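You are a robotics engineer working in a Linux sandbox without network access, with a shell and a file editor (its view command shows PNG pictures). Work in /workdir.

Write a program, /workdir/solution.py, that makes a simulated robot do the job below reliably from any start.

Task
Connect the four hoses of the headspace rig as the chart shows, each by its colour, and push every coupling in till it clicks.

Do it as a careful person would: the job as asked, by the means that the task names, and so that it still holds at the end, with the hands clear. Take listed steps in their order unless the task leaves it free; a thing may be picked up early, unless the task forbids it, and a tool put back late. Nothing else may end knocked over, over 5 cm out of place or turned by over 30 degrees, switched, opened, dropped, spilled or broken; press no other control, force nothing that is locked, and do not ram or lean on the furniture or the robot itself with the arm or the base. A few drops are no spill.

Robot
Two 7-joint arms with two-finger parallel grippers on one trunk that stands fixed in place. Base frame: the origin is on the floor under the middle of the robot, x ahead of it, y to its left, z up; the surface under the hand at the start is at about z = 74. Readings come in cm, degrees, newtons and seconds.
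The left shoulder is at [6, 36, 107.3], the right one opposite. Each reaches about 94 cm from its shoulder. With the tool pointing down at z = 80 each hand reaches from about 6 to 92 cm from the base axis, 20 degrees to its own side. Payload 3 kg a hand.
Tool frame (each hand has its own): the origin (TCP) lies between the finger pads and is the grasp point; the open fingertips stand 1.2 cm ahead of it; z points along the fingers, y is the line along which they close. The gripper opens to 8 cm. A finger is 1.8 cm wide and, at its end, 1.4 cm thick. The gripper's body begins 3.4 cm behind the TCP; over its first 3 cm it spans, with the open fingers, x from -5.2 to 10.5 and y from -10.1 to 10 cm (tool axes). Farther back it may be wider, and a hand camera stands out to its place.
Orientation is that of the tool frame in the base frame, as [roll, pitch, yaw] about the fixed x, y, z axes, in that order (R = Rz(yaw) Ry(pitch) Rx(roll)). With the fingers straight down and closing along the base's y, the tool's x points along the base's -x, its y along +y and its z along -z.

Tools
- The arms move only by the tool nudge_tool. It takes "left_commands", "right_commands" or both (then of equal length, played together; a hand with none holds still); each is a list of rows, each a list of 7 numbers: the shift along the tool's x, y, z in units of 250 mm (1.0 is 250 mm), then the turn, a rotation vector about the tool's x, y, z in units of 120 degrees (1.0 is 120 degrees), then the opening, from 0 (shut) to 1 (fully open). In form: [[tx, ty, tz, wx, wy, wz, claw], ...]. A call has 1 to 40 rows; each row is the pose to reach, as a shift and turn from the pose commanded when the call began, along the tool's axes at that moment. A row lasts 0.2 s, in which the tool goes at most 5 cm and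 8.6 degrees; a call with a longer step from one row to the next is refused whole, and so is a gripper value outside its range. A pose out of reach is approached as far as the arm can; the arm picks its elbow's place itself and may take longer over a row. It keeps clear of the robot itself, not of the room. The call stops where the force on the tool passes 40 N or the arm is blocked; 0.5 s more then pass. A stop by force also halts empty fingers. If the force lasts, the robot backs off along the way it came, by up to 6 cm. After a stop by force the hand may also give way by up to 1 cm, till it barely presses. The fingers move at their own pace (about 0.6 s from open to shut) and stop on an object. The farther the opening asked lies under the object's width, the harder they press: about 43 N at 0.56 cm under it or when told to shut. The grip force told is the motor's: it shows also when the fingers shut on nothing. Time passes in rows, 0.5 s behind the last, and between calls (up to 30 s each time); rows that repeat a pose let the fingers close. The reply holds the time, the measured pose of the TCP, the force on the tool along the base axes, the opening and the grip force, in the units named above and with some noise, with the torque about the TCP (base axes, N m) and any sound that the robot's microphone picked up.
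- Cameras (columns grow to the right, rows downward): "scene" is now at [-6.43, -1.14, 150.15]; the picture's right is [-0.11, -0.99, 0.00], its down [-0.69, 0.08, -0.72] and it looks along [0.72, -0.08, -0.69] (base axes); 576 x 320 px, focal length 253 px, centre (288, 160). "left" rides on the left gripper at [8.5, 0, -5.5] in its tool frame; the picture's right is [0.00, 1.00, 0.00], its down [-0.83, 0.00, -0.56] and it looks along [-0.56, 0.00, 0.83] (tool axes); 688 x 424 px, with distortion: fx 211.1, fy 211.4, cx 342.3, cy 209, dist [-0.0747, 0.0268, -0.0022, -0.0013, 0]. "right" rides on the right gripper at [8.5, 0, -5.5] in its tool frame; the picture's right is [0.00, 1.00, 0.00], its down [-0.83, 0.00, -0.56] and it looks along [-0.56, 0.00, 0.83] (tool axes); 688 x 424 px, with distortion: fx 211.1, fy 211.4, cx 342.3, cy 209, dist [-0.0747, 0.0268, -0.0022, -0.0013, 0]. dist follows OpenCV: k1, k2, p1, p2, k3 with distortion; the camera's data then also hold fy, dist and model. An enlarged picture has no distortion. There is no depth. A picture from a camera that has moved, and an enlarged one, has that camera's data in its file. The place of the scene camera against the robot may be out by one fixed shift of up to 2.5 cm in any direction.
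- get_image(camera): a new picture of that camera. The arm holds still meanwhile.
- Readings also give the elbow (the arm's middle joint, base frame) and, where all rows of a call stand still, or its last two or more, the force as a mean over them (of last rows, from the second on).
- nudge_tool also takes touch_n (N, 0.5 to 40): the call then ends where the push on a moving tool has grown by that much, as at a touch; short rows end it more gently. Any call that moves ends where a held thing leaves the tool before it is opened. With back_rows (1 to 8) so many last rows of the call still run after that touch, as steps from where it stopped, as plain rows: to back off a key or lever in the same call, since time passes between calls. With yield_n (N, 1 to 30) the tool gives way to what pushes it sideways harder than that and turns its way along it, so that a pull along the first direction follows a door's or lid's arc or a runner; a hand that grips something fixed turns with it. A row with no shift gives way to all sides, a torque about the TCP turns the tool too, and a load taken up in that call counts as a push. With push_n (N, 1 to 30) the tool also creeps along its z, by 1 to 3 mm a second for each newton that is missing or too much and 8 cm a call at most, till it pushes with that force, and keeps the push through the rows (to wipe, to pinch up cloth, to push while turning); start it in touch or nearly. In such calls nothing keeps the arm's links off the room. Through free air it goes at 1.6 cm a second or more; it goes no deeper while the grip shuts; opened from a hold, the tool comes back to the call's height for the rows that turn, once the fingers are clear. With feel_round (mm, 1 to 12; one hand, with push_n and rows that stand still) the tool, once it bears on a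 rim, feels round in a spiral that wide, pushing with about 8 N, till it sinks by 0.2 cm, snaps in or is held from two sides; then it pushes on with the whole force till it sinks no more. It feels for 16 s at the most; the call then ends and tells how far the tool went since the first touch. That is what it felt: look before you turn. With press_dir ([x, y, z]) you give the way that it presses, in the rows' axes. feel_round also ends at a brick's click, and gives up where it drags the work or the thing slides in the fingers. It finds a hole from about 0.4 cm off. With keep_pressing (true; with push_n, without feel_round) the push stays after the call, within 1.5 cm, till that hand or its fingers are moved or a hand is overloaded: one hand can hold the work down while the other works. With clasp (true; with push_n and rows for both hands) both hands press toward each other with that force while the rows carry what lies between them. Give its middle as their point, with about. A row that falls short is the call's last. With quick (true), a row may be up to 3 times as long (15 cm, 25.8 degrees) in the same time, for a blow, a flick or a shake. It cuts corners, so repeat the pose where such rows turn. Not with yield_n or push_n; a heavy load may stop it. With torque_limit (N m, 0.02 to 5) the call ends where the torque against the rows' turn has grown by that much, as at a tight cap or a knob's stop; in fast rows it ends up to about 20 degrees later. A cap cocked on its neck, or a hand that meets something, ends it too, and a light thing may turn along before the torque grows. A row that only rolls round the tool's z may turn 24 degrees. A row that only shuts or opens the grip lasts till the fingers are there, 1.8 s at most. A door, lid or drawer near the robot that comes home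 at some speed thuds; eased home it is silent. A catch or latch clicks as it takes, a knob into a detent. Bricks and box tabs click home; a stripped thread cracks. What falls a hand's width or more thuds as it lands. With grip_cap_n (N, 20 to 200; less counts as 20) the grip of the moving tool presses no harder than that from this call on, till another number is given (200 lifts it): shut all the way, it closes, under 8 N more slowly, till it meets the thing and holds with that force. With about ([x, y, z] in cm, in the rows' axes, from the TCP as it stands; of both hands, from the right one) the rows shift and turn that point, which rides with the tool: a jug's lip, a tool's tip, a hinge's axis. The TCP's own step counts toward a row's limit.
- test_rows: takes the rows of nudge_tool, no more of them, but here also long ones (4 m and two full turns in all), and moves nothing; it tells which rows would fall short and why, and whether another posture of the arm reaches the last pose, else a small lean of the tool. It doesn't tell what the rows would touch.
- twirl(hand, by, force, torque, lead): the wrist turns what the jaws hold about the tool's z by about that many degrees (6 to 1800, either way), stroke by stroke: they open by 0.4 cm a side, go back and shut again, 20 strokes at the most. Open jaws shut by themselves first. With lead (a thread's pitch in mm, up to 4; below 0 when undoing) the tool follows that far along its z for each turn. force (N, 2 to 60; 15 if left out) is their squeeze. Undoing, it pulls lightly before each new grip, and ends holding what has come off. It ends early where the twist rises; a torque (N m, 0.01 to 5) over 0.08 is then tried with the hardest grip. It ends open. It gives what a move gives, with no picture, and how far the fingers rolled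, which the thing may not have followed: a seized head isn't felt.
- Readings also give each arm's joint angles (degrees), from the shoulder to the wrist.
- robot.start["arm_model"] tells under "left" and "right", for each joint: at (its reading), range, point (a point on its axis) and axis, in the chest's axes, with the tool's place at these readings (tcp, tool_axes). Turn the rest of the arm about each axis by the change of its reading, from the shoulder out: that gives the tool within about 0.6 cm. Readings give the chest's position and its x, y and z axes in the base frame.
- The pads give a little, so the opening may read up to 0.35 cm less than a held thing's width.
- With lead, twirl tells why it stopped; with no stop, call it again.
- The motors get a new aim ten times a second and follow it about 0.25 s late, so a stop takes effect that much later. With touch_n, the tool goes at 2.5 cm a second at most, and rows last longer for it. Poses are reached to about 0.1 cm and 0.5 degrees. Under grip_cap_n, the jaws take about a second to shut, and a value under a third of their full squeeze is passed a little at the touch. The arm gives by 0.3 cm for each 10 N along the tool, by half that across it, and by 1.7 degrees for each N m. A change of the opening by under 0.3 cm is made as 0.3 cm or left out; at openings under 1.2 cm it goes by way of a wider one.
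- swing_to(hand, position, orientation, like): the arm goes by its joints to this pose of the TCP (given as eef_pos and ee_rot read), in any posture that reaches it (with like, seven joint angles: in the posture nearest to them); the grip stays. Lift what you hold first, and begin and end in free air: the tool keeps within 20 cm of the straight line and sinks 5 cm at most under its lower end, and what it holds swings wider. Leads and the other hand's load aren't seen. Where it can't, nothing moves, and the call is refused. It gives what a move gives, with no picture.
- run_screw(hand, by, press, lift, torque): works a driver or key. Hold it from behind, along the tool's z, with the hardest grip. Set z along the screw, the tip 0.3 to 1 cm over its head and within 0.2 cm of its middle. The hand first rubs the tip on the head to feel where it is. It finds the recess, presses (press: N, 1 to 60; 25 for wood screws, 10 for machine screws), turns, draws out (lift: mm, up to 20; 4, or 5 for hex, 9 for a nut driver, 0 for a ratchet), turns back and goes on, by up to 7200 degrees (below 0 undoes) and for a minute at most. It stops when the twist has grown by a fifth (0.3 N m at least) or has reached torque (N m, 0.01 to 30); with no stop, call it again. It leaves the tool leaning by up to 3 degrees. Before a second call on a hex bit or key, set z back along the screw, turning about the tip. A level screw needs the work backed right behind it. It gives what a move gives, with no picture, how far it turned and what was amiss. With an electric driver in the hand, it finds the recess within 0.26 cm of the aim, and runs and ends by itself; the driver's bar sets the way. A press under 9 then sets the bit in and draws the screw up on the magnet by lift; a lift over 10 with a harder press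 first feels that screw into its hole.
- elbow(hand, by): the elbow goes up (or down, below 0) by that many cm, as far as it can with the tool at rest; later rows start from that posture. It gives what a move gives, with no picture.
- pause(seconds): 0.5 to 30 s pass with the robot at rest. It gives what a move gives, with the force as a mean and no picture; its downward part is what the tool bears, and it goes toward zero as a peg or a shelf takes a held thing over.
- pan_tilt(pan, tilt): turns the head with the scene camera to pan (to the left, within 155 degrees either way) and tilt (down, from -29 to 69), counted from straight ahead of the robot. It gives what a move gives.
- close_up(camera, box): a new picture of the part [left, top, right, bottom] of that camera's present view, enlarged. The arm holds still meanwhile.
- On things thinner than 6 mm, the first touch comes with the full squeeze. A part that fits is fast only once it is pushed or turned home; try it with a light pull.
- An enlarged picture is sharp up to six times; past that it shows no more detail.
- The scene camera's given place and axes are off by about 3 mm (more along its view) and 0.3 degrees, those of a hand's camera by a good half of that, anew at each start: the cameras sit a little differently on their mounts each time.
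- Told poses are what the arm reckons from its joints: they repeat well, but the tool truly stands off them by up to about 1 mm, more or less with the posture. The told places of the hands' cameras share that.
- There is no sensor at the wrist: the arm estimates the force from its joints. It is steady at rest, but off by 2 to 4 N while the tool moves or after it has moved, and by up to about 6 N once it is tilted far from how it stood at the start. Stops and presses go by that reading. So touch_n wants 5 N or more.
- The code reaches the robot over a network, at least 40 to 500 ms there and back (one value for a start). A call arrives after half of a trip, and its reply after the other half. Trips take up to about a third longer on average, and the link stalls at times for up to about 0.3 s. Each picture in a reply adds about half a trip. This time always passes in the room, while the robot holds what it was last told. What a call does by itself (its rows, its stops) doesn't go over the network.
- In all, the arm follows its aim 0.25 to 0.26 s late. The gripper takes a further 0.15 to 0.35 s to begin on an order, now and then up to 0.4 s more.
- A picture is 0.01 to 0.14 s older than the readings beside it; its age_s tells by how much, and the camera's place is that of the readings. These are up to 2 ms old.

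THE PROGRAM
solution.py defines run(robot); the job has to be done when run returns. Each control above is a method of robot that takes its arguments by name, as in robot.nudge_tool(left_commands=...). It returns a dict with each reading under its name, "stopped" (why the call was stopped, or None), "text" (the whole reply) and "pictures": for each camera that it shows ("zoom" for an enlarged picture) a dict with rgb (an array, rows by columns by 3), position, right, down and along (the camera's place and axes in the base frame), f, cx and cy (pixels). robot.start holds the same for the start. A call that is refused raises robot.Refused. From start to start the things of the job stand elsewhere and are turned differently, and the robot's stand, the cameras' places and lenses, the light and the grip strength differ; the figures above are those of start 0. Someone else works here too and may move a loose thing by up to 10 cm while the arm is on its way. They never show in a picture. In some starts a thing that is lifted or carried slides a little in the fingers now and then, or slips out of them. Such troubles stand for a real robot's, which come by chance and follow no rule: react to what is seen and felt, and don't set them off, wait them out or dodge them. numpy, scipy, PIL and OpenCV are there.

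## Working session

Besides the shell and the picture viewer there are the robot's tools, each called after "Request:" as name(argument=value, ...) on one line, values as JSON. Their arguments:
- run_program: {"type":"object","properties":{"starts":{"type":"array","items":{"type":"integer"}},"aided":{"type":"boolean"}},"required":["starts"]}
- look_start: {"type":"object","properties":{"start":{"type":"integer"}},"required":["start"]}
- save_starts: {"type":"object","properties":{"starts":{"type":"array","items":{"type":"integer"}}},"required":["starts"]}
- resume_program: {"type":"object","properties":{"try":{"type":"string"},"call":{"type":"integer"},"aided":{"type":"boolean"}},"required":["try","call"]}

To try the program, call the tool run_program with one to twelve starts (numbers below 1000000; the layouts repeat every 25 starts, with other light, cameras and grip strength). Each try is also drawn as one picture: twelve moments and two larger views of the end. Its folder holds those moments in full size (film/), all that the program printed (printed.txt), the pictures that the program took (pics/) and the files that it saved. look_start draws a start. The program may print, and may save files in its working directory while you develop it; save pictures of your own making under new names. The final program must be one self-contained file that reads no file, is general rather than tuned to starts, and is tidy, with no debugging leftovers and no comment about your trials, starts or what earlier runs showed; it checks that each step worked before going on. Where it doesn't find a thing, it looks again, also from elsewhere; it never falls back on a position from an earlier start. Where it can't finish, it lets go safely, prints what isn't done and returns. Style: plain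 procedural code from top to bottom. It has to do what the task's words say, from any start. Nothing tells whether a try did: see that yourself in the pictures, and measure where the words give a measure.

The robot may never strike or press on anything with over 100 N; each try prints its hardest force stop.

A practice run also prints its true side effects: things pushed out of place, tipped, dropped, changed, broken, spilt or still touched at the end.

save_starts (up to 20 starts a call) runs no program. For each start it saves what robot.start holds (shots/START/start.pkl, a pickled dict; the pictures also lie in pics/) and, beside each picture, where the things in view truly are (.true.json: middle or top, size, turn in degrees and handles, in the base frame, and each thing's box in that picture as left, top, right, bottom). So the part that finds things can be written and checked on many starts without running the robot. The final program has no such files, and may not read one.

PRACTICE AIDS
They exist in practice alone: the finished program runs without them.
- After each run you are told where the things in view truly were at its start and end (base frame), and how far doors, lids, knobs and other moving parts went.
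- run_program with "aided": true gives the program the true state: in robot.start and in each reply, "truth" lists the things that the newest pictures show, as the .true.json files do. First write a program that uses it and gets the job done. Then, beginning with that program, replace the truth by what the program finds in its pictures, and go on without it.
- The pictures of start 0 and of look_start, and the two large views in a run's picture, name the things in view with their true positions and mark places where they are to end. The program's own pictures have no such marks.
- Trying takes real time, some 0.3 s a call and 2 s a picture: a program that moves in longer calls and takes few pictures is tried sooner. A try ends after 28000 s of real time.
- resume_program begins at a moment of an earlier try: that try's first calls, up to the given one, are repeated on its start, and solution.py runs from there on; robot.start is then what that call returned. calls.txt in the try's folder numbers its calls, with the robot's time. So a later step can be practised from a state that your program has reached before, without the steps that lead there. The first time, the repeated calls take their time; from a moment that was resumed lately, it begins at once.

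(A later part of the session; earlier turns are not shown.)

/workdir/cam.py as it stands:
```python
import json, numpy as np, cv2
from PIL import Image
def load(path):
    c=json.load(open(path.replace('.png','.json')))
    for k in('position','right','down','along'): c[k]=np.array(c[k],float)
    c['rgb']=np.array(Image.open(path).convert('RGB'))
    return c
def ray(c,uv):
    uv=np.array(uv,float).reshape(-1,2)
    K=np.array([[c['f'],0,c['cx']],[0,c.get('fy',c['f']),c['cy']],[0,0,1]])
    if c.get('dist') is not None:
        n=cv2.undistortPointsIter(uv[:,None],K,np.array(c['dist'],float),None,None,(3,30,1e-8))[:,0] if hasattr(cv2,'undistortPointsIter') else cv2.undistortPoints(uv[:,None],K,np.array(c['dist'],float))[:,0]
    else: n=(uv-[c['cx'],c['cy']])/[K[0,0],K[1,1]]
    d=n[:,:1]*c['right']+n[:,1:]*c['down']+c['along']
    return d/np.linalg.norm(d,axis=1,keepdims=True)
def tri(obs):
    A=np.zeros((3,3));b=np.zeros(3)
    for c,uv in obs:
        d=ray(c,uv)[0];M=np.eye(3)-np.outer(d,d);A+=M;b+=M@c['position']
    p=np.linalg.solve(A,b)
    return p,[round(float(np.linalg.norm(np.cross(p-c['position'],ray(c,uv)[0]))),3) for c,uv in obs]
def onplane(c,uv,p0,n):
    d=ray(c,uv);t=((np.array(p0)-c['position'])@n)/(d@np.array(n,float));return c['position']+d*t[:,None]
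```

View /workdir/tmp/m.png

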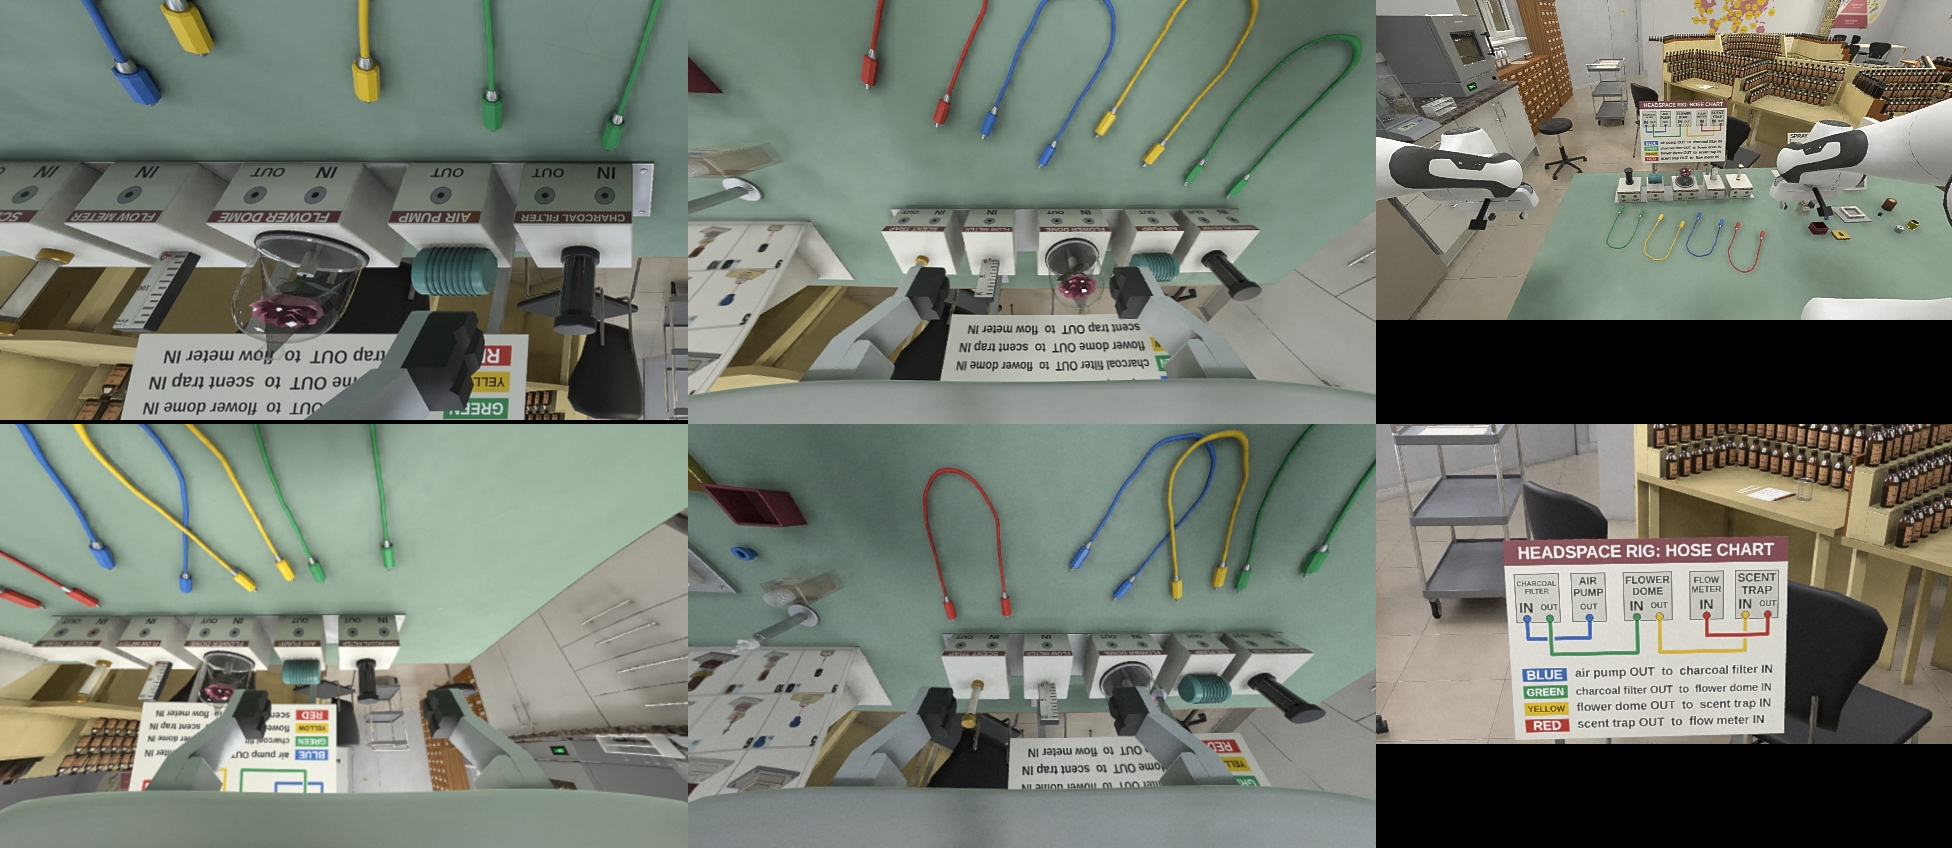

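```bash
cd /workdir; cat > per.py <<'EOF'
import numpy as np, cv2
from scipy.optimize import least_squares
UP = np.array([0.0, 0.0, 1.0])
COLOURS = ("blue", "green", "yellow", "red")
HUES = {"blue": (195, 250), "green": (105, 168), "yellow": (36, 66), "red": (-16, 18)}
RING_R = 0.94

def unit(v):
    return np.asarray(v, float) / np.linalg.norm(v, axis=-1, keepdims=True)

def lens(pic):
    matrix = np.array([[pic["f"], 0, pic["cx"]], [0, pic.get("fy", pic["f"]), pic["cy"]], [0, 0, 1.0]])
    dist = np.zeros(5) if pic.get("dist") is None else np.array(pic["dist"], float)
    return matrix, dist, np.array([pic["right"], pic["down"], pic["along"]], float)

def rays(pic, pixels):
    matrix, dist, axes = lens(pic)
    flat = cv2.undistortPoints(np.asarray(pixels, float).reshape(-1, 1, 2), matrix, dist)[:, 0]
    return unit(np.c_[flat, np.ones(len(flat))] @ axes)

def project(pic, points):
    matrix, (k1, k2, p1, p2, k3), axes = lens(pic)
    local = (np.asarray(points, float) - pic["position"]) @ axes.T
    depth = np.maximum(local[..., 2], 1e-3)
    x, y = local[..., 0] / depth, local[..., 1] / depth
    r2 = np.minimum(x * x + y * y, 9.0)
    gain = 1 + r2 * (k1 + r2 * (k2 + r2 * k3))
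    u = x * gain + 2 * p1 * x * y + p2 * (r2 + 2 * x * x)
    v = y * gain + 2 * p2 * x * y + p1 * (r2 + 2 * y * y)
    return np.stack([matrix[0, 0] * u + matrix[0, 2], matrix[1, 1] * v + matrix[1, 2]], -1)

def sample(image, pixels, border=0):
    pixels = np.clip(pixels, -1e4, 1e4).astype(np.float32)
    return cv2.remap(image, pixels[..., 0], pixels[..., 1], cv2.INTER_LINEAR, borderValue=border)

def find_rings(pic):
    """Ports in a picture (grey discs with a dark middle), placed in space by their known size."""
    grey = cv2.GaussianBlur(cv2.cvtColor(pic["rgb"], cv2.COLOR_RGB2GRAY).astype(np.float32), (0, 0), 0.8)
    turn = np.linspace(0, 2 * np.pi, 32, endpoint=False)
    circle = np.c_[np.cos(turn), np.sin(turn)]
    seen, found = [], []
    for level in np.geomspace(30, 215, 26):
        contours = cv2.findContours((grey < level).astype(np.uint8), cv2.RETR_LIST, cv2.CHAIN_APPROX_NONE)[0]
        for contour in contours:
            if not 24 <= len(contour) <= 600:
                continue
            middle, sides, angle = cv2.fitEllipse(contour)
            if min(sides) < 6 or min(sides) < 0.25 * max(sides) or any(np.hypot(*(m - middle)) < 4 for m in seen):
                continue
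            c, s = np.cos(np.radians(angle)), np.sin(np.radians(angle))
            shape = np.diag(sides) @ [[c, s], [-s, c]] / 2
            radii = np.linalg.norm((contour[:, 0] - middle) @ np.linalg.inv(shape), axis=1)
            if radii.std() > 0.07:
                continue
            scales = np.linspace(0, 1.35, 55)
            spokes = sample(grey, middle + scales[:, None, None] * (circle @ shape))
            hole, disc, face = spokes[:7].mean(), np.median(spokes[24:31]), np.median(spokes[50:])
            if hole > 0.78 * disc or disc > 0.85 * face or spokes[24:31].std() > 0.17 * disc:
                continue
            edge = 24.0 + np.clip(((disc + face) / 2 - spokes[24:]) / (0.3 * (face - disc)) + 0.5, 0, 1).sum(0) - 0.5
            rim = middle + (edge * scales[1])[:, None] * (circle @ shape)
            rim = rim[np.abs(edge - np.median(edge)) < 4]
            if len(rim) < 24:
                continue
            seen.append(np.array(middle))
            found.append(ring_place(pic, rim))
    return found

def ring_place(pic, rim):
    cone = rays(pic, rim)
    axis = unit(cone.mean(0))
    across = unit(np.cross(UP, axis))
    basis = np.array([across, np.cross(axis, across)])
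    flat = 1000 * (cone @ basis.T) / (cone @ axis)[:, None]
    middle, sides, _ = cv2.fitEllipse(flat.astype(np.float32))
    ray = unit(axis + np.array(middle) @ basis / 1000)
    return {"from": np.array(pic["position"], float), "ray": ray, "at": pic["position"] + ray * 2000 * RING_R / max(sides)}

def meeting(a, b):
    gap = b["from"] - a["from"]
    s, t = np.linalg.lstsq(np.c_[a["ray"], -b["ray"]], gap, rcond=None)[0]
    p, q = a["from"] + s * a["ray"], b["from"] + t * b["ray"]
    return (p + q) / 2, np.linalg.norm(p - q)

def fit_rig(rings):
    """The row of ports from rings seen from several places, ordered from the robot's left to its right."""
    points = []
    for i, a in enumerate(rings):
        for b in rings[:i]:
            if a["ray"] @ b["ray"] < 0.95:
                point, miss = meeting(a, b)
                if miss < 0.8 and all(np.linalg.norm(point - r["at"]) < 0.07 * np.linalg.norm(point - r["from"]) for r in (a, b)):
                    points.append(point)
    if len(points) < 4:
        return None
    points = np.array(points)
    points = points[np.abs(points[:, 2] - np.median(points[:, 2])) < 0.6]
    if len(points) < 4 or np.ptp(points[:, 1]) < 15:
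        return None
    slope, offset = least_squares(lambda v: v[0] * points[:, 1] + v[1] - points[:, 0], [0, np.median(points[:, 0])], loss="cauchy", f_scale=0.3).x
    inward = unit([1, -slope, 0])
    side = np.cross(UP, inward)
    origin = np.array([offset, 0, np.median(points[:, 2])])
    groups = []
    for ring in rings:
        reach = (origin - ring["from"]) @ inward / (ring["ray"] @ inward)
        point = ring["from"] + reach * ring["ray"]
        if abs(point[2] - origin[2]) < 0.7 and np.linalg.norm(point - ring["at"]) < 0.12 * reach:
            near = [g for g in groups if abs(g[0][0] - (point - origin) @ side) < 2]
            if not near:
                groups.append([])
            (near or groups)[-1].append(((point - origin) @ side, reach ** -4))
    places = sorted((np.average(np.array(g)[:, 0], weights=np.array(g)[:, 1]) for g in groups), reverse=True)
    return {"ports": np.array([origin + s * side for s in places]), "in": inward, "side": side}
EOF
cat > t1.py <<'EOF'
from per import *
import pickle,glob,time
np.set_printoptions(precision=2,suppress=True,linewidth=200)
for f in sorted(glob.glob('runs/007*/D.pkl')):
    D=pickle.load(open(f,'rb')); t=time.time()
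    R={k:find_rings(D[k]) for k in D if k.startswith('Az')}
    rings=sum(R.values(),[])
    rig=fit_rig(rings)
    print(f[9:17],[len(v) for v in R.values()],round(time.time()-t,2),rig and (rig['ports'][:,1],rig['ports'][[0,-1],0],rig['ports'][0,2].round(2)))
    print('    size-x',np.array([r['at'][0] for r in rings]).round(1))
from cam import load
for f in sorted(glob.glob('runs/005*/pics/*zoom.png'))[:7]:
    print(f[-12:],[r['at'] for r in find_rings(load(f))])
EOF
python3 t1.py
```

```text
start0/D [7, 2, 3, 6] 0.3 (array([ 25.11,  19.48,   9.72,  -1.99,  -7.59, -19.25, -28.85, -34.38]), array([76.09, 75.57]), np.float64(78.14))
    size-x [75.  74.3 74.8 74.2 74.5 74.4 74.2 74.7 74.9 74.8 74.9 75.  74.9 74.5 74.8 75.1 75.2 75. ]
start12/ [7, 1, 3, 5] 0.37 (array([ 15.25,   9.62,  -0.12, -11.86, -17.48, -29.22, -38.96, -44.61]), array([76.1 , 76.11]), np.float64(77.96))
    size-x [74.6 74.3 75.1 74.4 75.  74.5 74.5 74.4 74.3 74.2 74.2 74.3 74.1 74.3 74.4 74.3]
start2/D [7, 1, 3, 5] 0.34 (array([ 15.29,   9.72,   0.05, -11.71, -17.38, -29.26, -39.16, -44.93]), array([75.92, 76.31]), np.float64(78.15))
    size-x [75.  74.9 74.9 74.6 75.2 74.8 74.7 74.8 74.3 74.1 73.8 74.3 74.3 74.2 74.2 74.2]
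start28/ [7, 2, 3, 6] 0.29 (array([ 25.38,  19.81,  10.15,  -1.52,  -7.14, -18.88, -28.61, -34.23]), array([76.21, 76.39]), np.float64(77.99))
    size-x [ 75.7  75.6  75.5  75.1  75.5  75.6  75.1  75.5  75.1  75.   75.   75.   75.6  74.7 129.5  74.8  75.4  75. ]
start32/ [7, 2, 3, 6] 0.26 (array([ 24.93,  19.4 ,   9.82,  -1.8 ,  -7.38, -19.16, -28.93, -34.6 ]), array([75.93, 76.3 ]), np.float64(78.29))
    size-x [ 75.1  75.2 130.1  75.2  75.2  74.9  75.3  75.2  75.2  75.9  75.5  75.7  76.5  75.6  75.7 127.7  75.9  76.7]
start5/D [7, 2, 3, 6] 0.28 None
    size-x [129.9 126.2  75.   75.1 129.8 125.3 127.1 127.7  75.2  74.7  74.4  74.7 132.9  74.9  74.6  74.6  74.6  74.6]
start6/D [7, 1, 3, 5] 0.34 (array([ 15.2 ,   9.56,  -0.18, -11.9 , -17.51, -29.17, -38.79, -44.36]), array([76.35, 76.03]), np.float64(77.98))
    size-x [75.  74.9 74.7 75.1 75.1 75.2 74.7 75.1 74.6 74.5 74.7 74.6 74.6 74.4 74.6 74.5]
start9/D [6, 3, 2, 7] 0.29 (array([ 30.47,  24.8 ,  14.98,   3.23,  -2.4 , -14.02, -23.56, -29.03]), array([76.21, 75.38]), np.float64(77.9))
    size-x [130.4  74.6  74.5 129.1  74.8  74.2  74.8  74.7  74.2  75.3  75.3 123.7  74.7  75.   75.4  74.9  75.1  75.3]
006_zoom.png [array([ 75.35, -29.1 ,  78.3 ]), array([ 75.28, -19.79,  78.3 ])]
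008_zoom.png []
010_zoom.png []
013_zoom.png [array([ 75.13, -19.93,  78.36])]
015_zoom.png [array([ 75.35, -28.44,  78.32]), array([75.39, -7.81, 78.35])]
018_zoom.png [array([ 75.48, -28.51,  78.3 ])]
032_zoom.png []/workdir/per.py:60: RuntimeWarning: divide by zero encountered in divide
  edge = 24.0 + np.clip(((disc + face) / 2 - spokes[24:]) / (0.3 * (face - disc)) + 0.5, 0, 1).sum(0) - 0.5
/workdir/per.py:60: RuntimeWarning: invalid value encountered in divide
  edge = 24.0 + np.clip(((disc + face) / 2 - spokes[24:]) / (0.3 * (face - disc)) + 0.5, 0, 1).sum(0) - 0.5
```

```bash
cd /workdir; sed -i 's/np.geomspace(30, 215, 26)/np.geomspace(215, 30, 26)/; s/^RING_R = 0.94/RING_R = 0.978/; s/if hole > 0.78 \* disc or disc > 0.85 \* face/if hole >= 0.78 * disc or disc >= 0.85 * face/' per.py; python3 t1.py | grep -v zoom | cut -c1-170
cat > t2.py <<'EOF'
from per import *
import pickle,glob
np.set_printoptions(precision=2,suppress=True,linewidth=200)
for f in sorted(glob.glob('runs/007*/D.pkl')):
    D=pickle.load(open(f,'rb'))
    for k in('Bleft','Bright'):
        pic=D[k]; hsv=cv2.cvtColor(pic['rgb'].astype(np.float32)/255,cv2.COLOR_RGB2HSV)
        out={}
        for t in pic['truth']:
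            if 'coupling' in t['name']:
                uv=project(pic,t['centre'])
                if 5<uv[0]<680 and 5<uv[1]<230: out[t['name'][0]]=np.median(hsv[int(uv[1])-1:int(uv[1])+2,int(uv[0])-1:int(uv[0])+2].reshape(-1,3),0)
        g=np.stack(np.meshgrid(np.arange(52,74,.3),np.arange(-40,30,.3)),-1); g=np.dstack([g,np.full(g.shape[:2],74.)])
        v=sample(hsv,project(pic,g)).reshape(-1,3); v=v[v[:,2]>0]
        print(f[14:17],'T',np.median(v,0),np.percentile(v[:,1],90).round(2),' '.join(f'{c}({out[c][0]:.0f},{out[c][1]:.2f},{out[c][2]:.2f})' for c in sorted(out)))
EOF
python3 t2.py
```

```text
start0/D [7, 2, 3, 6] 0.29 (array([ 25.11,  19.48,   9.72,  -1.99,  -7.59, -19.25, -28.85, -34.38]), array([76.09, 75.57]), np.float64(78.13))
    size-x [75.5 75.3 75.3 75.3 75.  75.8 75.5 75.9 75.6 76.2 75.9 75.9 76.  76.  76.1 75.7 75.7 75.5]
start12/ [7, 1, 3, 5] 0.35 (array([ 15.25,   9.62,  -0.12, -11.86, -17.48, -29.22, -38.96, -44.61]), array([76.1 , 76.11]), np.float64(77.96))
    size-x [75.5 75.7 75.6 75.6 75.3 75.7 75.6 75.7 75.4 75.5 75.5 75.6 75.4 75.6 75.3 75. ]
start2/D [7, 1, 3, 5] 0.34 (array([ 15.29,   9.72,   0.05, -11.71, -17.38, -29.26, -39.16, -44.93]), array([75.92, 76.32]), np.float64(78.14))
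    size-x [75.8 75.9 75.8 75.6 75.5 76.1 76.1 76.1 75.  75.5 75.2 75.4 75.5 75.5 75.3 75. ]
start28/ [7, 2, 3, 6] 0.33 (array([ 25.38,  19.81,  10.15,  -1.53,  -7.14, -18.88, -28.61, -34.23]), array([76.21, 76.39]), np.float64(77.99))
    size-x [76.4 76.1 76.4 76.4 76.2 76.5 76.2 76.2 76.2 76.3 76.  76.2 75.9 76.  76.3 75.7 75.7 75.6]
start32/ [7, 2, 3, 6] 0.27 (array([ 24.93,  19.4 ,   9.82,  -1.8 ,  -7.38, -19.15, -28.93, -34.6 ]), array([75.93, 76.29]), np.float64(78.26))
    size-x [75.9 76.  75.7 76.1 76.3 76.2 76.2 76.2 76.3 76.2 75.9 76.1 76.4 76.  76.3 75.8 75.9 75.8]
start5/D [7, 2, 3, 6] 0.29 (array([ 25.59,  19.83,   9.94,  -1.84,  -7.42, -19.01, -28.49, -33.92]), array([76.27, 75.18]), np.float64(78.33))
    size-x [75.5 75.2 75.4 75.2 75.3 75.6 75.7 75.8 75.7 75.9 75.8 75.6 75.8 75.8 75.7 75.6 75.8 75.6]
start6/D [7, 1, 3, 5] 0.35 (array([ 15.2 ,   9.56,  -0.18, -11.9 , -17.51, -29.17, -38.79, -44.36]), array([76.35, 76.03]), np.float64(77.98))
    size-x [76.1 76.  75.8 76.  76.  75.6 75.7 76.  75.8 75.7 75.8 75.8 75.5 75.8 75.7 75.7]
start9/D [6, 3, 2, 7] 0.3 (array([ 30.49,  24.8 ,  14.98,   3.23,  -2.39, -14.02, -23.56, -29.03]), array([76.2, 75.4]), np.float64(77.93))
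    size-x [75.3 75.5 75.3 75.  75.6 75.7 75.7 75.7 75.5 76.2 76.2 76.1 76.3 76.3 75.9 75.7 75.8 75.8]
0/D T [99.11  0.12  0.61] 0.18 b(219,0.48,0.73) g(132,0.50,0.56) r(5,0.56,0.76) y(46,0.77,0.90)
0/D T [84.34  0.12  0.61] 0.21 b(219,0.53,0.79) g(128,0.45,0.56) r(5,0.69,0.81) y(46,0.72,0.93)
12/ T [144.17   0.14   0.59] 0.17 b(218,0.64,0.64) g(135,0.47,0.60) r(4,0.68,0.71) y(49,0.77,0.76)
12/ T [152.97   0.16   0.61] 0.18 b(218,0.57,0.85) g(143,0.50,0.64) r(2,0.63,0.59) y(51,0.58,0.93)
2/D T [152.15   0.16   0.54] 0.18 b(219,0.65,0.57) g(141,0.51,0.57) y(49,0.71,0.75)
2/D T [139.03   0.15   0.54] 0.19 b(218,0.61,0.67) g(137,0.49,0.58) r(5,0.65,0.51) y(48,0.58,0.90)
28/ T [128.43   0.12   0.64] 0.23 b(217,0.58,0.84) g(136,0.46,0.65) r(5,0.46,0.84) y(49,0.72,0.94)
28/ T [147.33   0.15   0.53] 0.22 b(217,0.63,0.63) g(138,0.53,0.45) r(2,0.61,0.67) y(50,0.76,0.70)
32/ T [99.    0.15  0.57] 0.19 b(216,0.53,0.55) g(131,0.51,0.44) r(7,0.73,0.59) y(47,0.70,0.80)
32/ T [104.08   0.14   0.65] 0.19 b(217,0.51,0.83) g(131,0.49,0.63) r(6,0.64,0.73) y(48,0.70,0.96)
5/D T [94.43  0.16  0.76] 0.22 b(215,0.57,0.79) g(128,0.43,0.79) r(8,0.72,0.59) y(52,0.72,1.00)
5/D T [105.15   0.15   0.67] 0.24 b(216,0.55,0.78) g(131,0.44,0.65) r(6,0.60,0.76) y(50,0.74,0.95)
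6/D T [97.09  0.15  0.63] 0.18 b(217,0.51,0.71) g(131,0.49,0.52) y(47,0.74,0.93)
6/D T [112.43   0.13   0.55] 0.16 b(216,0.62,0.67) g(133,0.50,0.50) r(5,0.68,0.64) y(49,0.59,0.86)
9/D T [163.52   0.18   0.67] 0.2 b(217,0.67,0.81) g(144,0.48,0.69) r(4,0.63,0.74) y(51,0.69,0.87)
9/D T [142.39   0.14   0.66] 0.18 b(217,0.52,0.90) g(140,0.45,0.67) r(2,0.58,0.79) y(49,0.73,0.96)
```

```bash
cd /workdir; python3 - <<'EOF'
from PIL import Image
import numpy as np
from cam import *
np.set_printoptions(precision=2,suppress=True)
a=Image.open('runs/004_start0/pics/005_zoom.png').crop((390,20,460,60)).resize((560,320),Image.LANCZOS)
b=Image.open('runs/003_start0/pics/015_zoom.png').crop((230,140,300,265)).resize((280,500),Image.LANCZOS)
c=Image.open('runs/005_start0/pics/013_zoom.png').crop((280,210,410,350)).resize((464,500),Image.LANCZOS)
M=Image.new('RGB',(1304,500));M.paste(a,(0,0));M.paste(b,(560,0));M.paste(c,(840,0));M.save('tmp/m.png')
EOF
```

```text
(no output)
```

View /workdir/tmp/m.png

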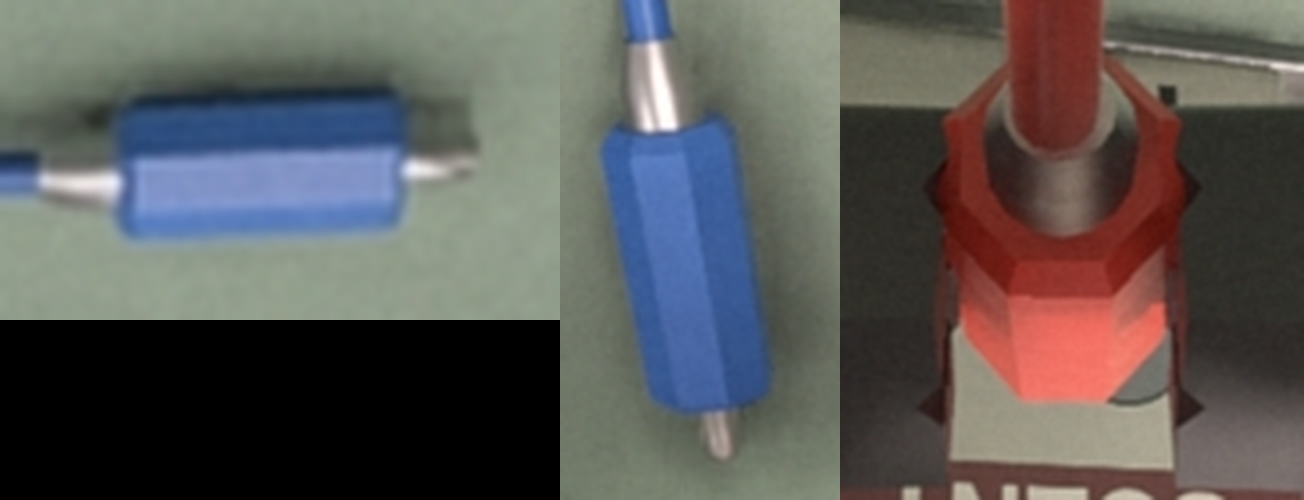

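```bash
cd /workdir; python3 - <<'EOF'
s=open('per.py').read()
s=s.replace('''    slope, offset = least_squares(lambda v: v[0] * points[:, 1] + v[1] - points[:, 0], [0, np.median(points[:, 0])], loss="cauchy", f_scale=0.3).x
    inward = unit([1, -slope, 0])
    side = np.cross(UP, inward)
    origin = np.array([offset, 0, np.median(points[:, 2])])
''','''    origin = np.median(points, axis=0)
    row = np.array([r["at"] for r in rings if abs(r["at"][2] - origin[2]) < 1.2])
    slope = least_squares(lambda v: v[0] * row[:, 1] + v[1] - row[:, 0], [0, origin[0]], loss="cauchy", f_scale=0.4).x[0]
    inward = unit([1, -slope, 0])
    side = np.cross(UP, inward)
    origin = origin + inward * np.median((points - origin) @ inward)
''')
s+='''
TABLE = 74.0
BODY_R, BODY_HALF, NOSE = 0.75, 1.6, 1.0

def tints(rgb, white):
    """How strongly each pixel shows each hose colour, with `white` taken as neutral; 0.5 is the edge."""
    hsv = cv2.cvtColor(cv2.GaussianBlur(rgb.astype(np.float32), (0, 0), 0.6) / np.float32(white), cv2.COLOR_RGB2HSV)
    lit = np.clip((rgb.max(axis=2) - 22.0) / 20, 0, 1)
    out = {}
    for colour, (hue, spread, strength) in HUES.items():
        off = np.abs((hsv[..., 0] - hue + 180) % 360 - 180)
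        out[colour] = (np.clip((hsv[..., 1] - strength) / strength + 0.5, 0, 1) * np.clip((spread - off) / 8 + 0.5, 0, 1) * lit).astype(np.float32)
    return out

def table_colour(pic, ports, inward):
    spots = ports[:, None] - np.arange(4.0, 24.0)[:, None] * inward
    spots[..., 2] = TABLE
    shades = sample(pic["rgb"], project(pic, spots)).reshape(-1, 3)
    return np.median(shades[shades.min(axis=1) > 0], axis=0)

def heading(yaw, pitch=0.0):
    yaw, pitch = np.radians([yaw, pitch])
    return np.array([np.cos(yaw) * np.cos(pitch), np.sin(yaw) * np.cos(pitch), np.sin(pitch)])

def body_corners(state):
    """Corners of a coupling's eight-sided body; state is its middle, then its yaw and pitch."""
    axis = heading(*state[3:5])
    across = unit(np.cross(UP, axis))
    turn = np.radians(np.arange(22.5, 360, 45))[:, None]
    ring = (np.cos(turn) * across + np.sin(turn) * np.cross(axis, across)) / np.cos(np.pi / 8)
    return np.concatenate([state[:3] + axis * s * (BODY_HALF - cut) + ring * (BODY_R - cut) for s in (-1, 1) for cut in (0, 0.12)][::1]
                          ) if False else np.concatenate(
        [state[:3] + axis * s * (BODY_HALF - 0.12 + cut) + ring * (BODY_R - cut) for s in (-1, 1) for cut in (0, 0.12)])

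def body_outline(pic, state, count=64):
    hull = cv2.convexHull(project(pic, body_corners(state)).astype(np.float32))[:, 0].astype(float)
    edges = np.roll(hull, -1, axis=0) - hull
    lengths = np.linalg.norm(edges, axis=1) + 1e-9
    ends = np.cumsum(lengths)
    along = (np.arange(count) + 0.5) / count * ends[-1]
    k = np.searchsorted(ends, along)
    points = hull[k] + edges[k] * (1 - (ends[k] - along) / lengths[k])[:, None]
    normals = edges[k][:, ::-1] * [1, -1] / lengths[k][:, None]
    return points, normals * np.sign(np.sum(normals * (points - hull.mean(0)), axis=1))[:, None]

def fit_body(pics, colour, guess, slack, searches=(0.7, 0.45, 0.25, 0.2)):
    """Moves the body's outline onto the colour's edges. Gives the state and the share of the outline that fits."""
    guess = np.array(guess, float)
    state, share = guess.copy(), 0.0
    for search in searches:
        marks = []
        for pic in pics:
            scale = pic["f"] / max((state[:3] - pic["position"]) @ pic["along"], 1.0)
            points, normals = body_outline(pic, state)
            steps = np.linspace(-search, search, 41)
            lines = sample(pic["tints"][colour], points[:, None] + scale * steps[:, None] * normals[:, None], np.nan)
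            drop = (lines[:, :-1] >= 0.5) & (lines[:, 1:] < 0.5)
            k = np.argmin(np.where(drop, np.abs(steps[:-1] + steps[1:]), 9), axis=1)
            i = np.flatnonzero(drop.any(axis=1))
            high, low = lines[i, k[i]], lines[i, k[i] + 1]
            shift = steps[k[i]] + (steps[1] - steps[0]) * (high - 0.5) / (high - low)
            marks.append((pic, normals[i], np.sum(normals[i] * points[i], axis=1) + scale * shift, scale))

        def gaps(s):
            corners = body_corners(s)
            return np.concatenate([((normals @ project(pic, corners).T).max(axis=1) - reach) / scale for pic, normals, reach, scale in marks])

        def cost(s):
            g = gaps(s) / (0.25 * search)
            return np.r_[np.sign(g) * np.sqrt(np.log1p(g * g)), (s - guess) / slack]

        if sum(len(m[1]) for m in marks) < 12:
            return guess, 0.0
        state = least_squares(cost, state, x_scale=[1, 1, 1, 30, 30], max_nfev=12).x
        share = np.sum(np.abs(gaps(state)) < 0.13) / (64 * len(pics))
    return state, share

def in_view(pic, point, margin=12):
    u, v = project(pic, point)
    rows, columns = pic["rgb"].shape[:2]
    return margin < u < columns - margin and margin < v < rows - margin

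def tint_at(pics, colour, points):
    return np.max([sample(pic["tints"][colour], project(pic, points)) for pic in pics], axis=0)

def tail_score(pics, colour, state):
    """How much hose leaves the body at its rear."""
    axis = heading(*state[3:5])
    back, aside = np.meshgrid(np.linspace(2.8, 4.4, 9), np.linspace(-0.2, 0.2, 15), indexing="ij")
    fan = state[:3] - back[..., None] * axis + (aside * (back - 1.5))[..., None] * unit(np.cross(UP, axis))
    hose = (tint_at(pics, colour, fan).max(axis=1) > 0.4).mean()
    ferrule = state[:3] - np.linspace(2.15, 2.4, 4)[None, :, None] * axis
    return hose - 0.5 * (tint_at(pics, colour, ferrule) > 0.5).mean()

def find_couplings(pics, colour, corner, size):
    """Couplings of one colour that lie within a rectangle of the table, as one camera's pictures show them."""
    cell = 0.1
    xs, ys = (corner[i] + np.arange(0, size[i], cell) for i in (0, 1))
    grid = np.stack(np.broadcast_arrays(xs[:, None], ys[None], TABLE + BODY_R), -1)
    mask = (tint_at(pics, colour, grid) > 0.5).astype(np.uint8)
    depth = cv2.distanceTransform(mask, cv2.DIST_L2, 5) * cell
    count, labels = cv2.connectedComponents((depth > 0.55).astype(np.uint8))
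    found = []
    for label in range(1, count):
        spots = grid[labels == label]
        if not 25 < len(spots) < 900:
            continue
        parts = [spots]
        if len(spots) > 330:
            long = (spots - spots.mean(0)) @ np.linalg.svd(spots - spots.mean(0), full_matrices=False)[2][:2].T
            parts += [spots[s * long[:, k] > 0] for k in (0, 1) for s in (-1, 1)]
        for part in parts:
            middle = part.mean(0)
            axis = np.linalg.svd(part - middle, full_matrices=False)[2][0]
            views = sorted((p for p in pics if in_view(p, middle)), key=lambda p: abs(project(p, middle)[0] - p["rgb"].shape[1] / 2))[:1]
            if views:
                state, share = fit_body(views, colour, [*middle, np.degrees(np.arctan2(axis[1], axis[0])), 0], [1.5, 1.5, 0.03, 60, 1])
                other = state * [1, 1, 1, 1, -1] + [0, 0, 0, 180, 0]
                tails = [tail_score(pics, colour, s) for s in (state, other)]
                state = state if tails[0] >= tails[1] else other
                state[3] = (state[3] + 180) % 360 - 180
                found.append({"colour": colour, "state": state, "share": share, "tail": max(tails), "sure": abs(tails[0] - tails[1]),
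                              "steep": unit(views[0]["position"] - middle)[2]})
    kept = []
    for one in sorted(found, key=lambda c: -c["share"]):
        if one["share"] > 0.5 and all(np.linalg.norm(one["state"][:3] - c["state"][:3]) > 1.3 for c in kept):
            kept.append(one)
    return kept

def read_chart(pic):
    """The hose colour of each port, left to right, from the row of dots at the top of the chart's diagram."""
    rgb = cv2.GaussianBlur(pic["rgb"], (0, 0), 0.8)
    grey = rgb.min(axis=2)
    for share in (0.75, 0.65, 0.85, 0.55):
        bright = cv2.morphologyEx((grey > share * np.percentile(grey, 90)).astype(np.uint8), cv2.MORPH_OPEN, np.ones((3, 3), np.uint8))
        for contour in sorted(cv2.findContours(bright, cv2.RETR_EXTERNAL, cv2.CHAIN_APPROX_SIMPLE)[0], key=cv2.contourArea)[::-1][:3]:
            board = cv2.erode(cv2.fillConvexPoly(np.zeros_like(bright), cv2.convexHull(contour), 1), np.ones((9, 9), np.uint8))
            if board.sum() < 4000:
                continue
            width = cv2.boundingRect(contour)[2]
            shown = tints(pic["rgb"], np.median(rgb[(board & bright) > 0], axis=0))
            dots = []
            for colour in COLOURS:
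                ink = cv2.morphologyEx((shown[colour] > 0.7).astype(np.uint8) * board, cv2.MORPH_OPEN, np.ones((3, 3), np.uint8))
                v, u = np.nonzero(ink)
                for _ in range(2):
                    if len(v):
                        dots.append((u[0], v[0], colour))
                        apart = np.abs(u - u[0]) > 0.05 * width
                        v, u = v[apart], u[apart]
            if len(dots) == 8:
                u, v, colours = zip(*sorted(dots))
                if np.abs(np.polyval(np.polyfit(u, v, 1), u) - v).max() < 0.02 * width and np.diff(u).min() > 0.04 * width:
                    return list(colours)
    return None
'''
s=s.replace('''    return np.concatenate([state[:3] + axis * s * (BODY_HALF - cut) + ring * (BODY_R - cut) for s in (-1, 1) for cut in (0, 0.12)][::1]
                          ) if False else np.concatenate(
        [state''','''    return np.concatenate([state''')
s=s.replace('''HUES = {"blue": (195, 250), "green": (105, 168), "yellow": (36, 66), "red": (-16, 18)}''','''HUES = {"blue": (222, 28, 0.30), "green": (138, 32, 0.23), "yellow": (44, 18, 0.36), "red": (2, 18, 0.40)}''')
open('per.py','w').write(s)
EOF
cat > t3.py <<'EOF'
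from per import *
import pickle,glob,time
np.set_printoptions(precision=2,suppress=True,linewidth=200)
for f in sorted(glob.glob('runs/007*/D.pkl')):
    D=pickle.load(open(f,'rb'))
    rig=fit_rig(sum([find_rings(D[k]) for k in D if k.startswith('Az')],[]))
    print(f[9:17],rig['ports'][[0,-1],0],''.join(c[0] for c in read_chart(D['Sz']) or ['?']))
    for k in('Bleft','Bright'):
        pic=D[k]; t0=time.time()
        pic['tints']=tints(pic['rgb'],table_colour(pic,rig['ports'],rig['in']))
        s=''
        for c in COLOURS:
            for o in find_couplings([pic],c,(45,pic['position'][1]-35),(30,70)):
                T=[t for t in pic['truth'] if t['name']==c+' hose coupling']
                t=min(T,key=lambda t:np.linalg.norm(t['centre']-o['state'][:3])) if T else {'centre':[0,0,0],'yaw':0}
                d=o['state'][:3]-t['centre']
                s+=f" {c[0]}({d[0]:.1f},{d[1]:.1f},{(o['state'][3]-t['yaw']-90+180)%360-180:.0f}|{o['share']:.2f},{o['sure']:.1f})"
        print('   ',round(time.time()-t0,1),s)
EOF
python3 t3.py
```

```text
start0/D [75.84 75.86] bgbgyryr
    0.3  b(-0.2,-0.1,4|0.97,1.0) g(-0.2,-0.1,-1|0.86,1.0) g(-0.2,-0.2,0|0.81,1.0) y(-0.1,-0.2,-2|0.88,1.0)
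    0.5  b(0.0,-0.2,1|0.92,1.0) b(0.0,-0.2,-0|0.92,1.0) g(-0.1,-0.2,-0|0.95,1.0) y(-0.0,-0.3,-2|1.00,1.0) y(0.0,-0.3,6|0.97,1.0) r(-0.0,-0.1,-1|1.00,1.0) r(-0.1,-0.1,-3|0.94,1.0)
start12/ [76.12 76.05] bgbgyryr
    0.3  b(-0.1,-0.0,-1|0.88,1.0) b(-0.1,0.0,-0|0.88,1.0) g(-0.2,0.0,-2|0.89,1.0) g(-0.1,-0.1,-2|0.88,1.0) y(-0.0,-0.0,1|0.98,1.0) y(-0.1,0.0,-5|0.97,1.0)
    0.3  b(-0.1,-0.2,-5|1.00,1.0) b(-0.1,-0.2,-6|1.00,1.0) g(-0.2,-0.2,1|1.00,1.0) g(-0.1,-0.3,1|1.00,1.0) y(0.1,-0.1,-7|0.94,1.0) y(0.0,-0.3,-4|0.94,1.0) r(-0.1,-0.1,0|1.00,1.0) r(-0.2,-0.0,-0|1.00,1.0)
start2/D [76.33 75.53] bgbgyryr
    0.2  g(0.1,-0.1,-2|0.83,1.0) g(0.1,-0.1,-0|0.78,1.0) y(0.2,-0.0,-1|0.88,1.0) y(0.2,0.1,-4|0.72,1.0)
    0.3  b(-0.2,-0.2,-8|0.95,1.0) b(-0.2,-0.2,-4|0.94,1.0) g(-0.2,-0.1,-3|1.00,1.0) y(-0.2,-0.1,14|0.53,0.0) r(-0.3,-0.3,-0|0.92,1.0) r(-0.3,-0.2,-1|0.92,1.0)
start28/ [76.2  76.41] bgbgyryr
    0.3  b(0.3,0.2,-2|0.88,1.0) b(0.4,0.4,-3|0.84,1.0) g(0.3,0.1,1|0.81,1.0) g(0.3,0.1,1|0.75,0.9) y(0.3,0.3,-6|0.97,1.0) y(0.3,0.2,5|0.95,1.0)
    0.5  b(0.1,-0.0,1|1.00,1.0) b(-0.1,-0.1,7|0.95,1.0) y(0.0,-0.2,-0|0.92,1.0) y(0.1,-0.1,2|0.88,1.0) r(0.1,0.2,-1|0.86,1.0) r(0.2,0.3,-1|0.70,1.0)
start32/ [76.16 76.03] bgbgyryr
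    0.2  b(0.4,-0.3,-2|0.97,1.0) g(0.4,-0.3,1|0.91,1.0) g(0.3,-0.4,1|0.86,1.0) y(0.3,-0.2,2|0.89,1.0) y(0.4,-0.4,8|0.88,1.0)
    0.5  b(0.1,-0.2,5|0.92,1.0) b(0.0,-0.2,5|0.73,1.0) y(-0.0,-0.2,2|0.84,1.0) y(-0.1,-0.2,-15|0.53,0.4) r(-0.1,-0.2,-2|0.89,1.0) r(-0.0,-0.1,-5|0.88,1.0)
start5/D [75.79 75.63] bgbgyryr
    0.3  b(-0.2,-0.2,3|0.98,1.0) b(-0.1,-0.4,2|0.98,1.0) g(-0.2,0.1,-1|0.80,1.0) g(-0.0,0.1,0|0.70,0.8) y(0.0,-0.2,-5|0.92,0.9) y(-0.0,-0.1,-7|0.84,1.0)
    0.4  b(0.1,-0.1,2|0.95,1.0) b(0.1,-0.0,0|0.95,1.0) y(0.1,-0.2,4|0.92,1.0) y(0.1,-0.1,2|0.86,1.0) r(0.1,0.1,-1|1.00,1.0) r(0.1,0.1,0|1.00,1.0)
start6/D [76.29 76.09] bgbgyryr
    0.2  g(0.1,-0.1,-1|0.95,1.0) g(0.1,-0.1,2|0.92,1.0) y(0.1,-0.1,-1|0.95,1.0) y(0.1,-0.0,-10|0.92,1.0)
    0.3  b(-0.1,-0.1,-4|0.91,1.0) b(-0.2,-0.3,2|0.89,1.0) g(-0.1,-0.6,-2|1.00,1.0) y(-0.1,-0.6,2|0.75,1.0) r(-0.1,0.0,-2|1.00,1.0) r(-0.1,0.1,0|1.00,1.0)
start9/D [75.64 75.99] bgbgyryr
    0.3  b(-0.4,0.0,-3|0.88,1.0) b(-0.4,0.0,-0|0.84,1.0) g(-0.1,0.1,-2|0.75,0.9) g(-0.1,0.1,-1|0.72,0.9) y(-0.4,-0.0,4|0.95,1.0) y(-0.3,0.1,-10|0.88,1.0)
    0.5  b(-0.1,-0.1,1|1.00,1.0) b(-0.3,-0.2,-0|1.00,1.0) y(-0.1,-0.5,-0|0.89,1.0) y(-0.2,-0.3,-3|0.86,1.0) r(-0.0,-0.1,0|0.91,1.0) r(0.0,0.1,-0|0.89,1.0) r(-5.9,-23.5,29|0.62,0.2)
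```

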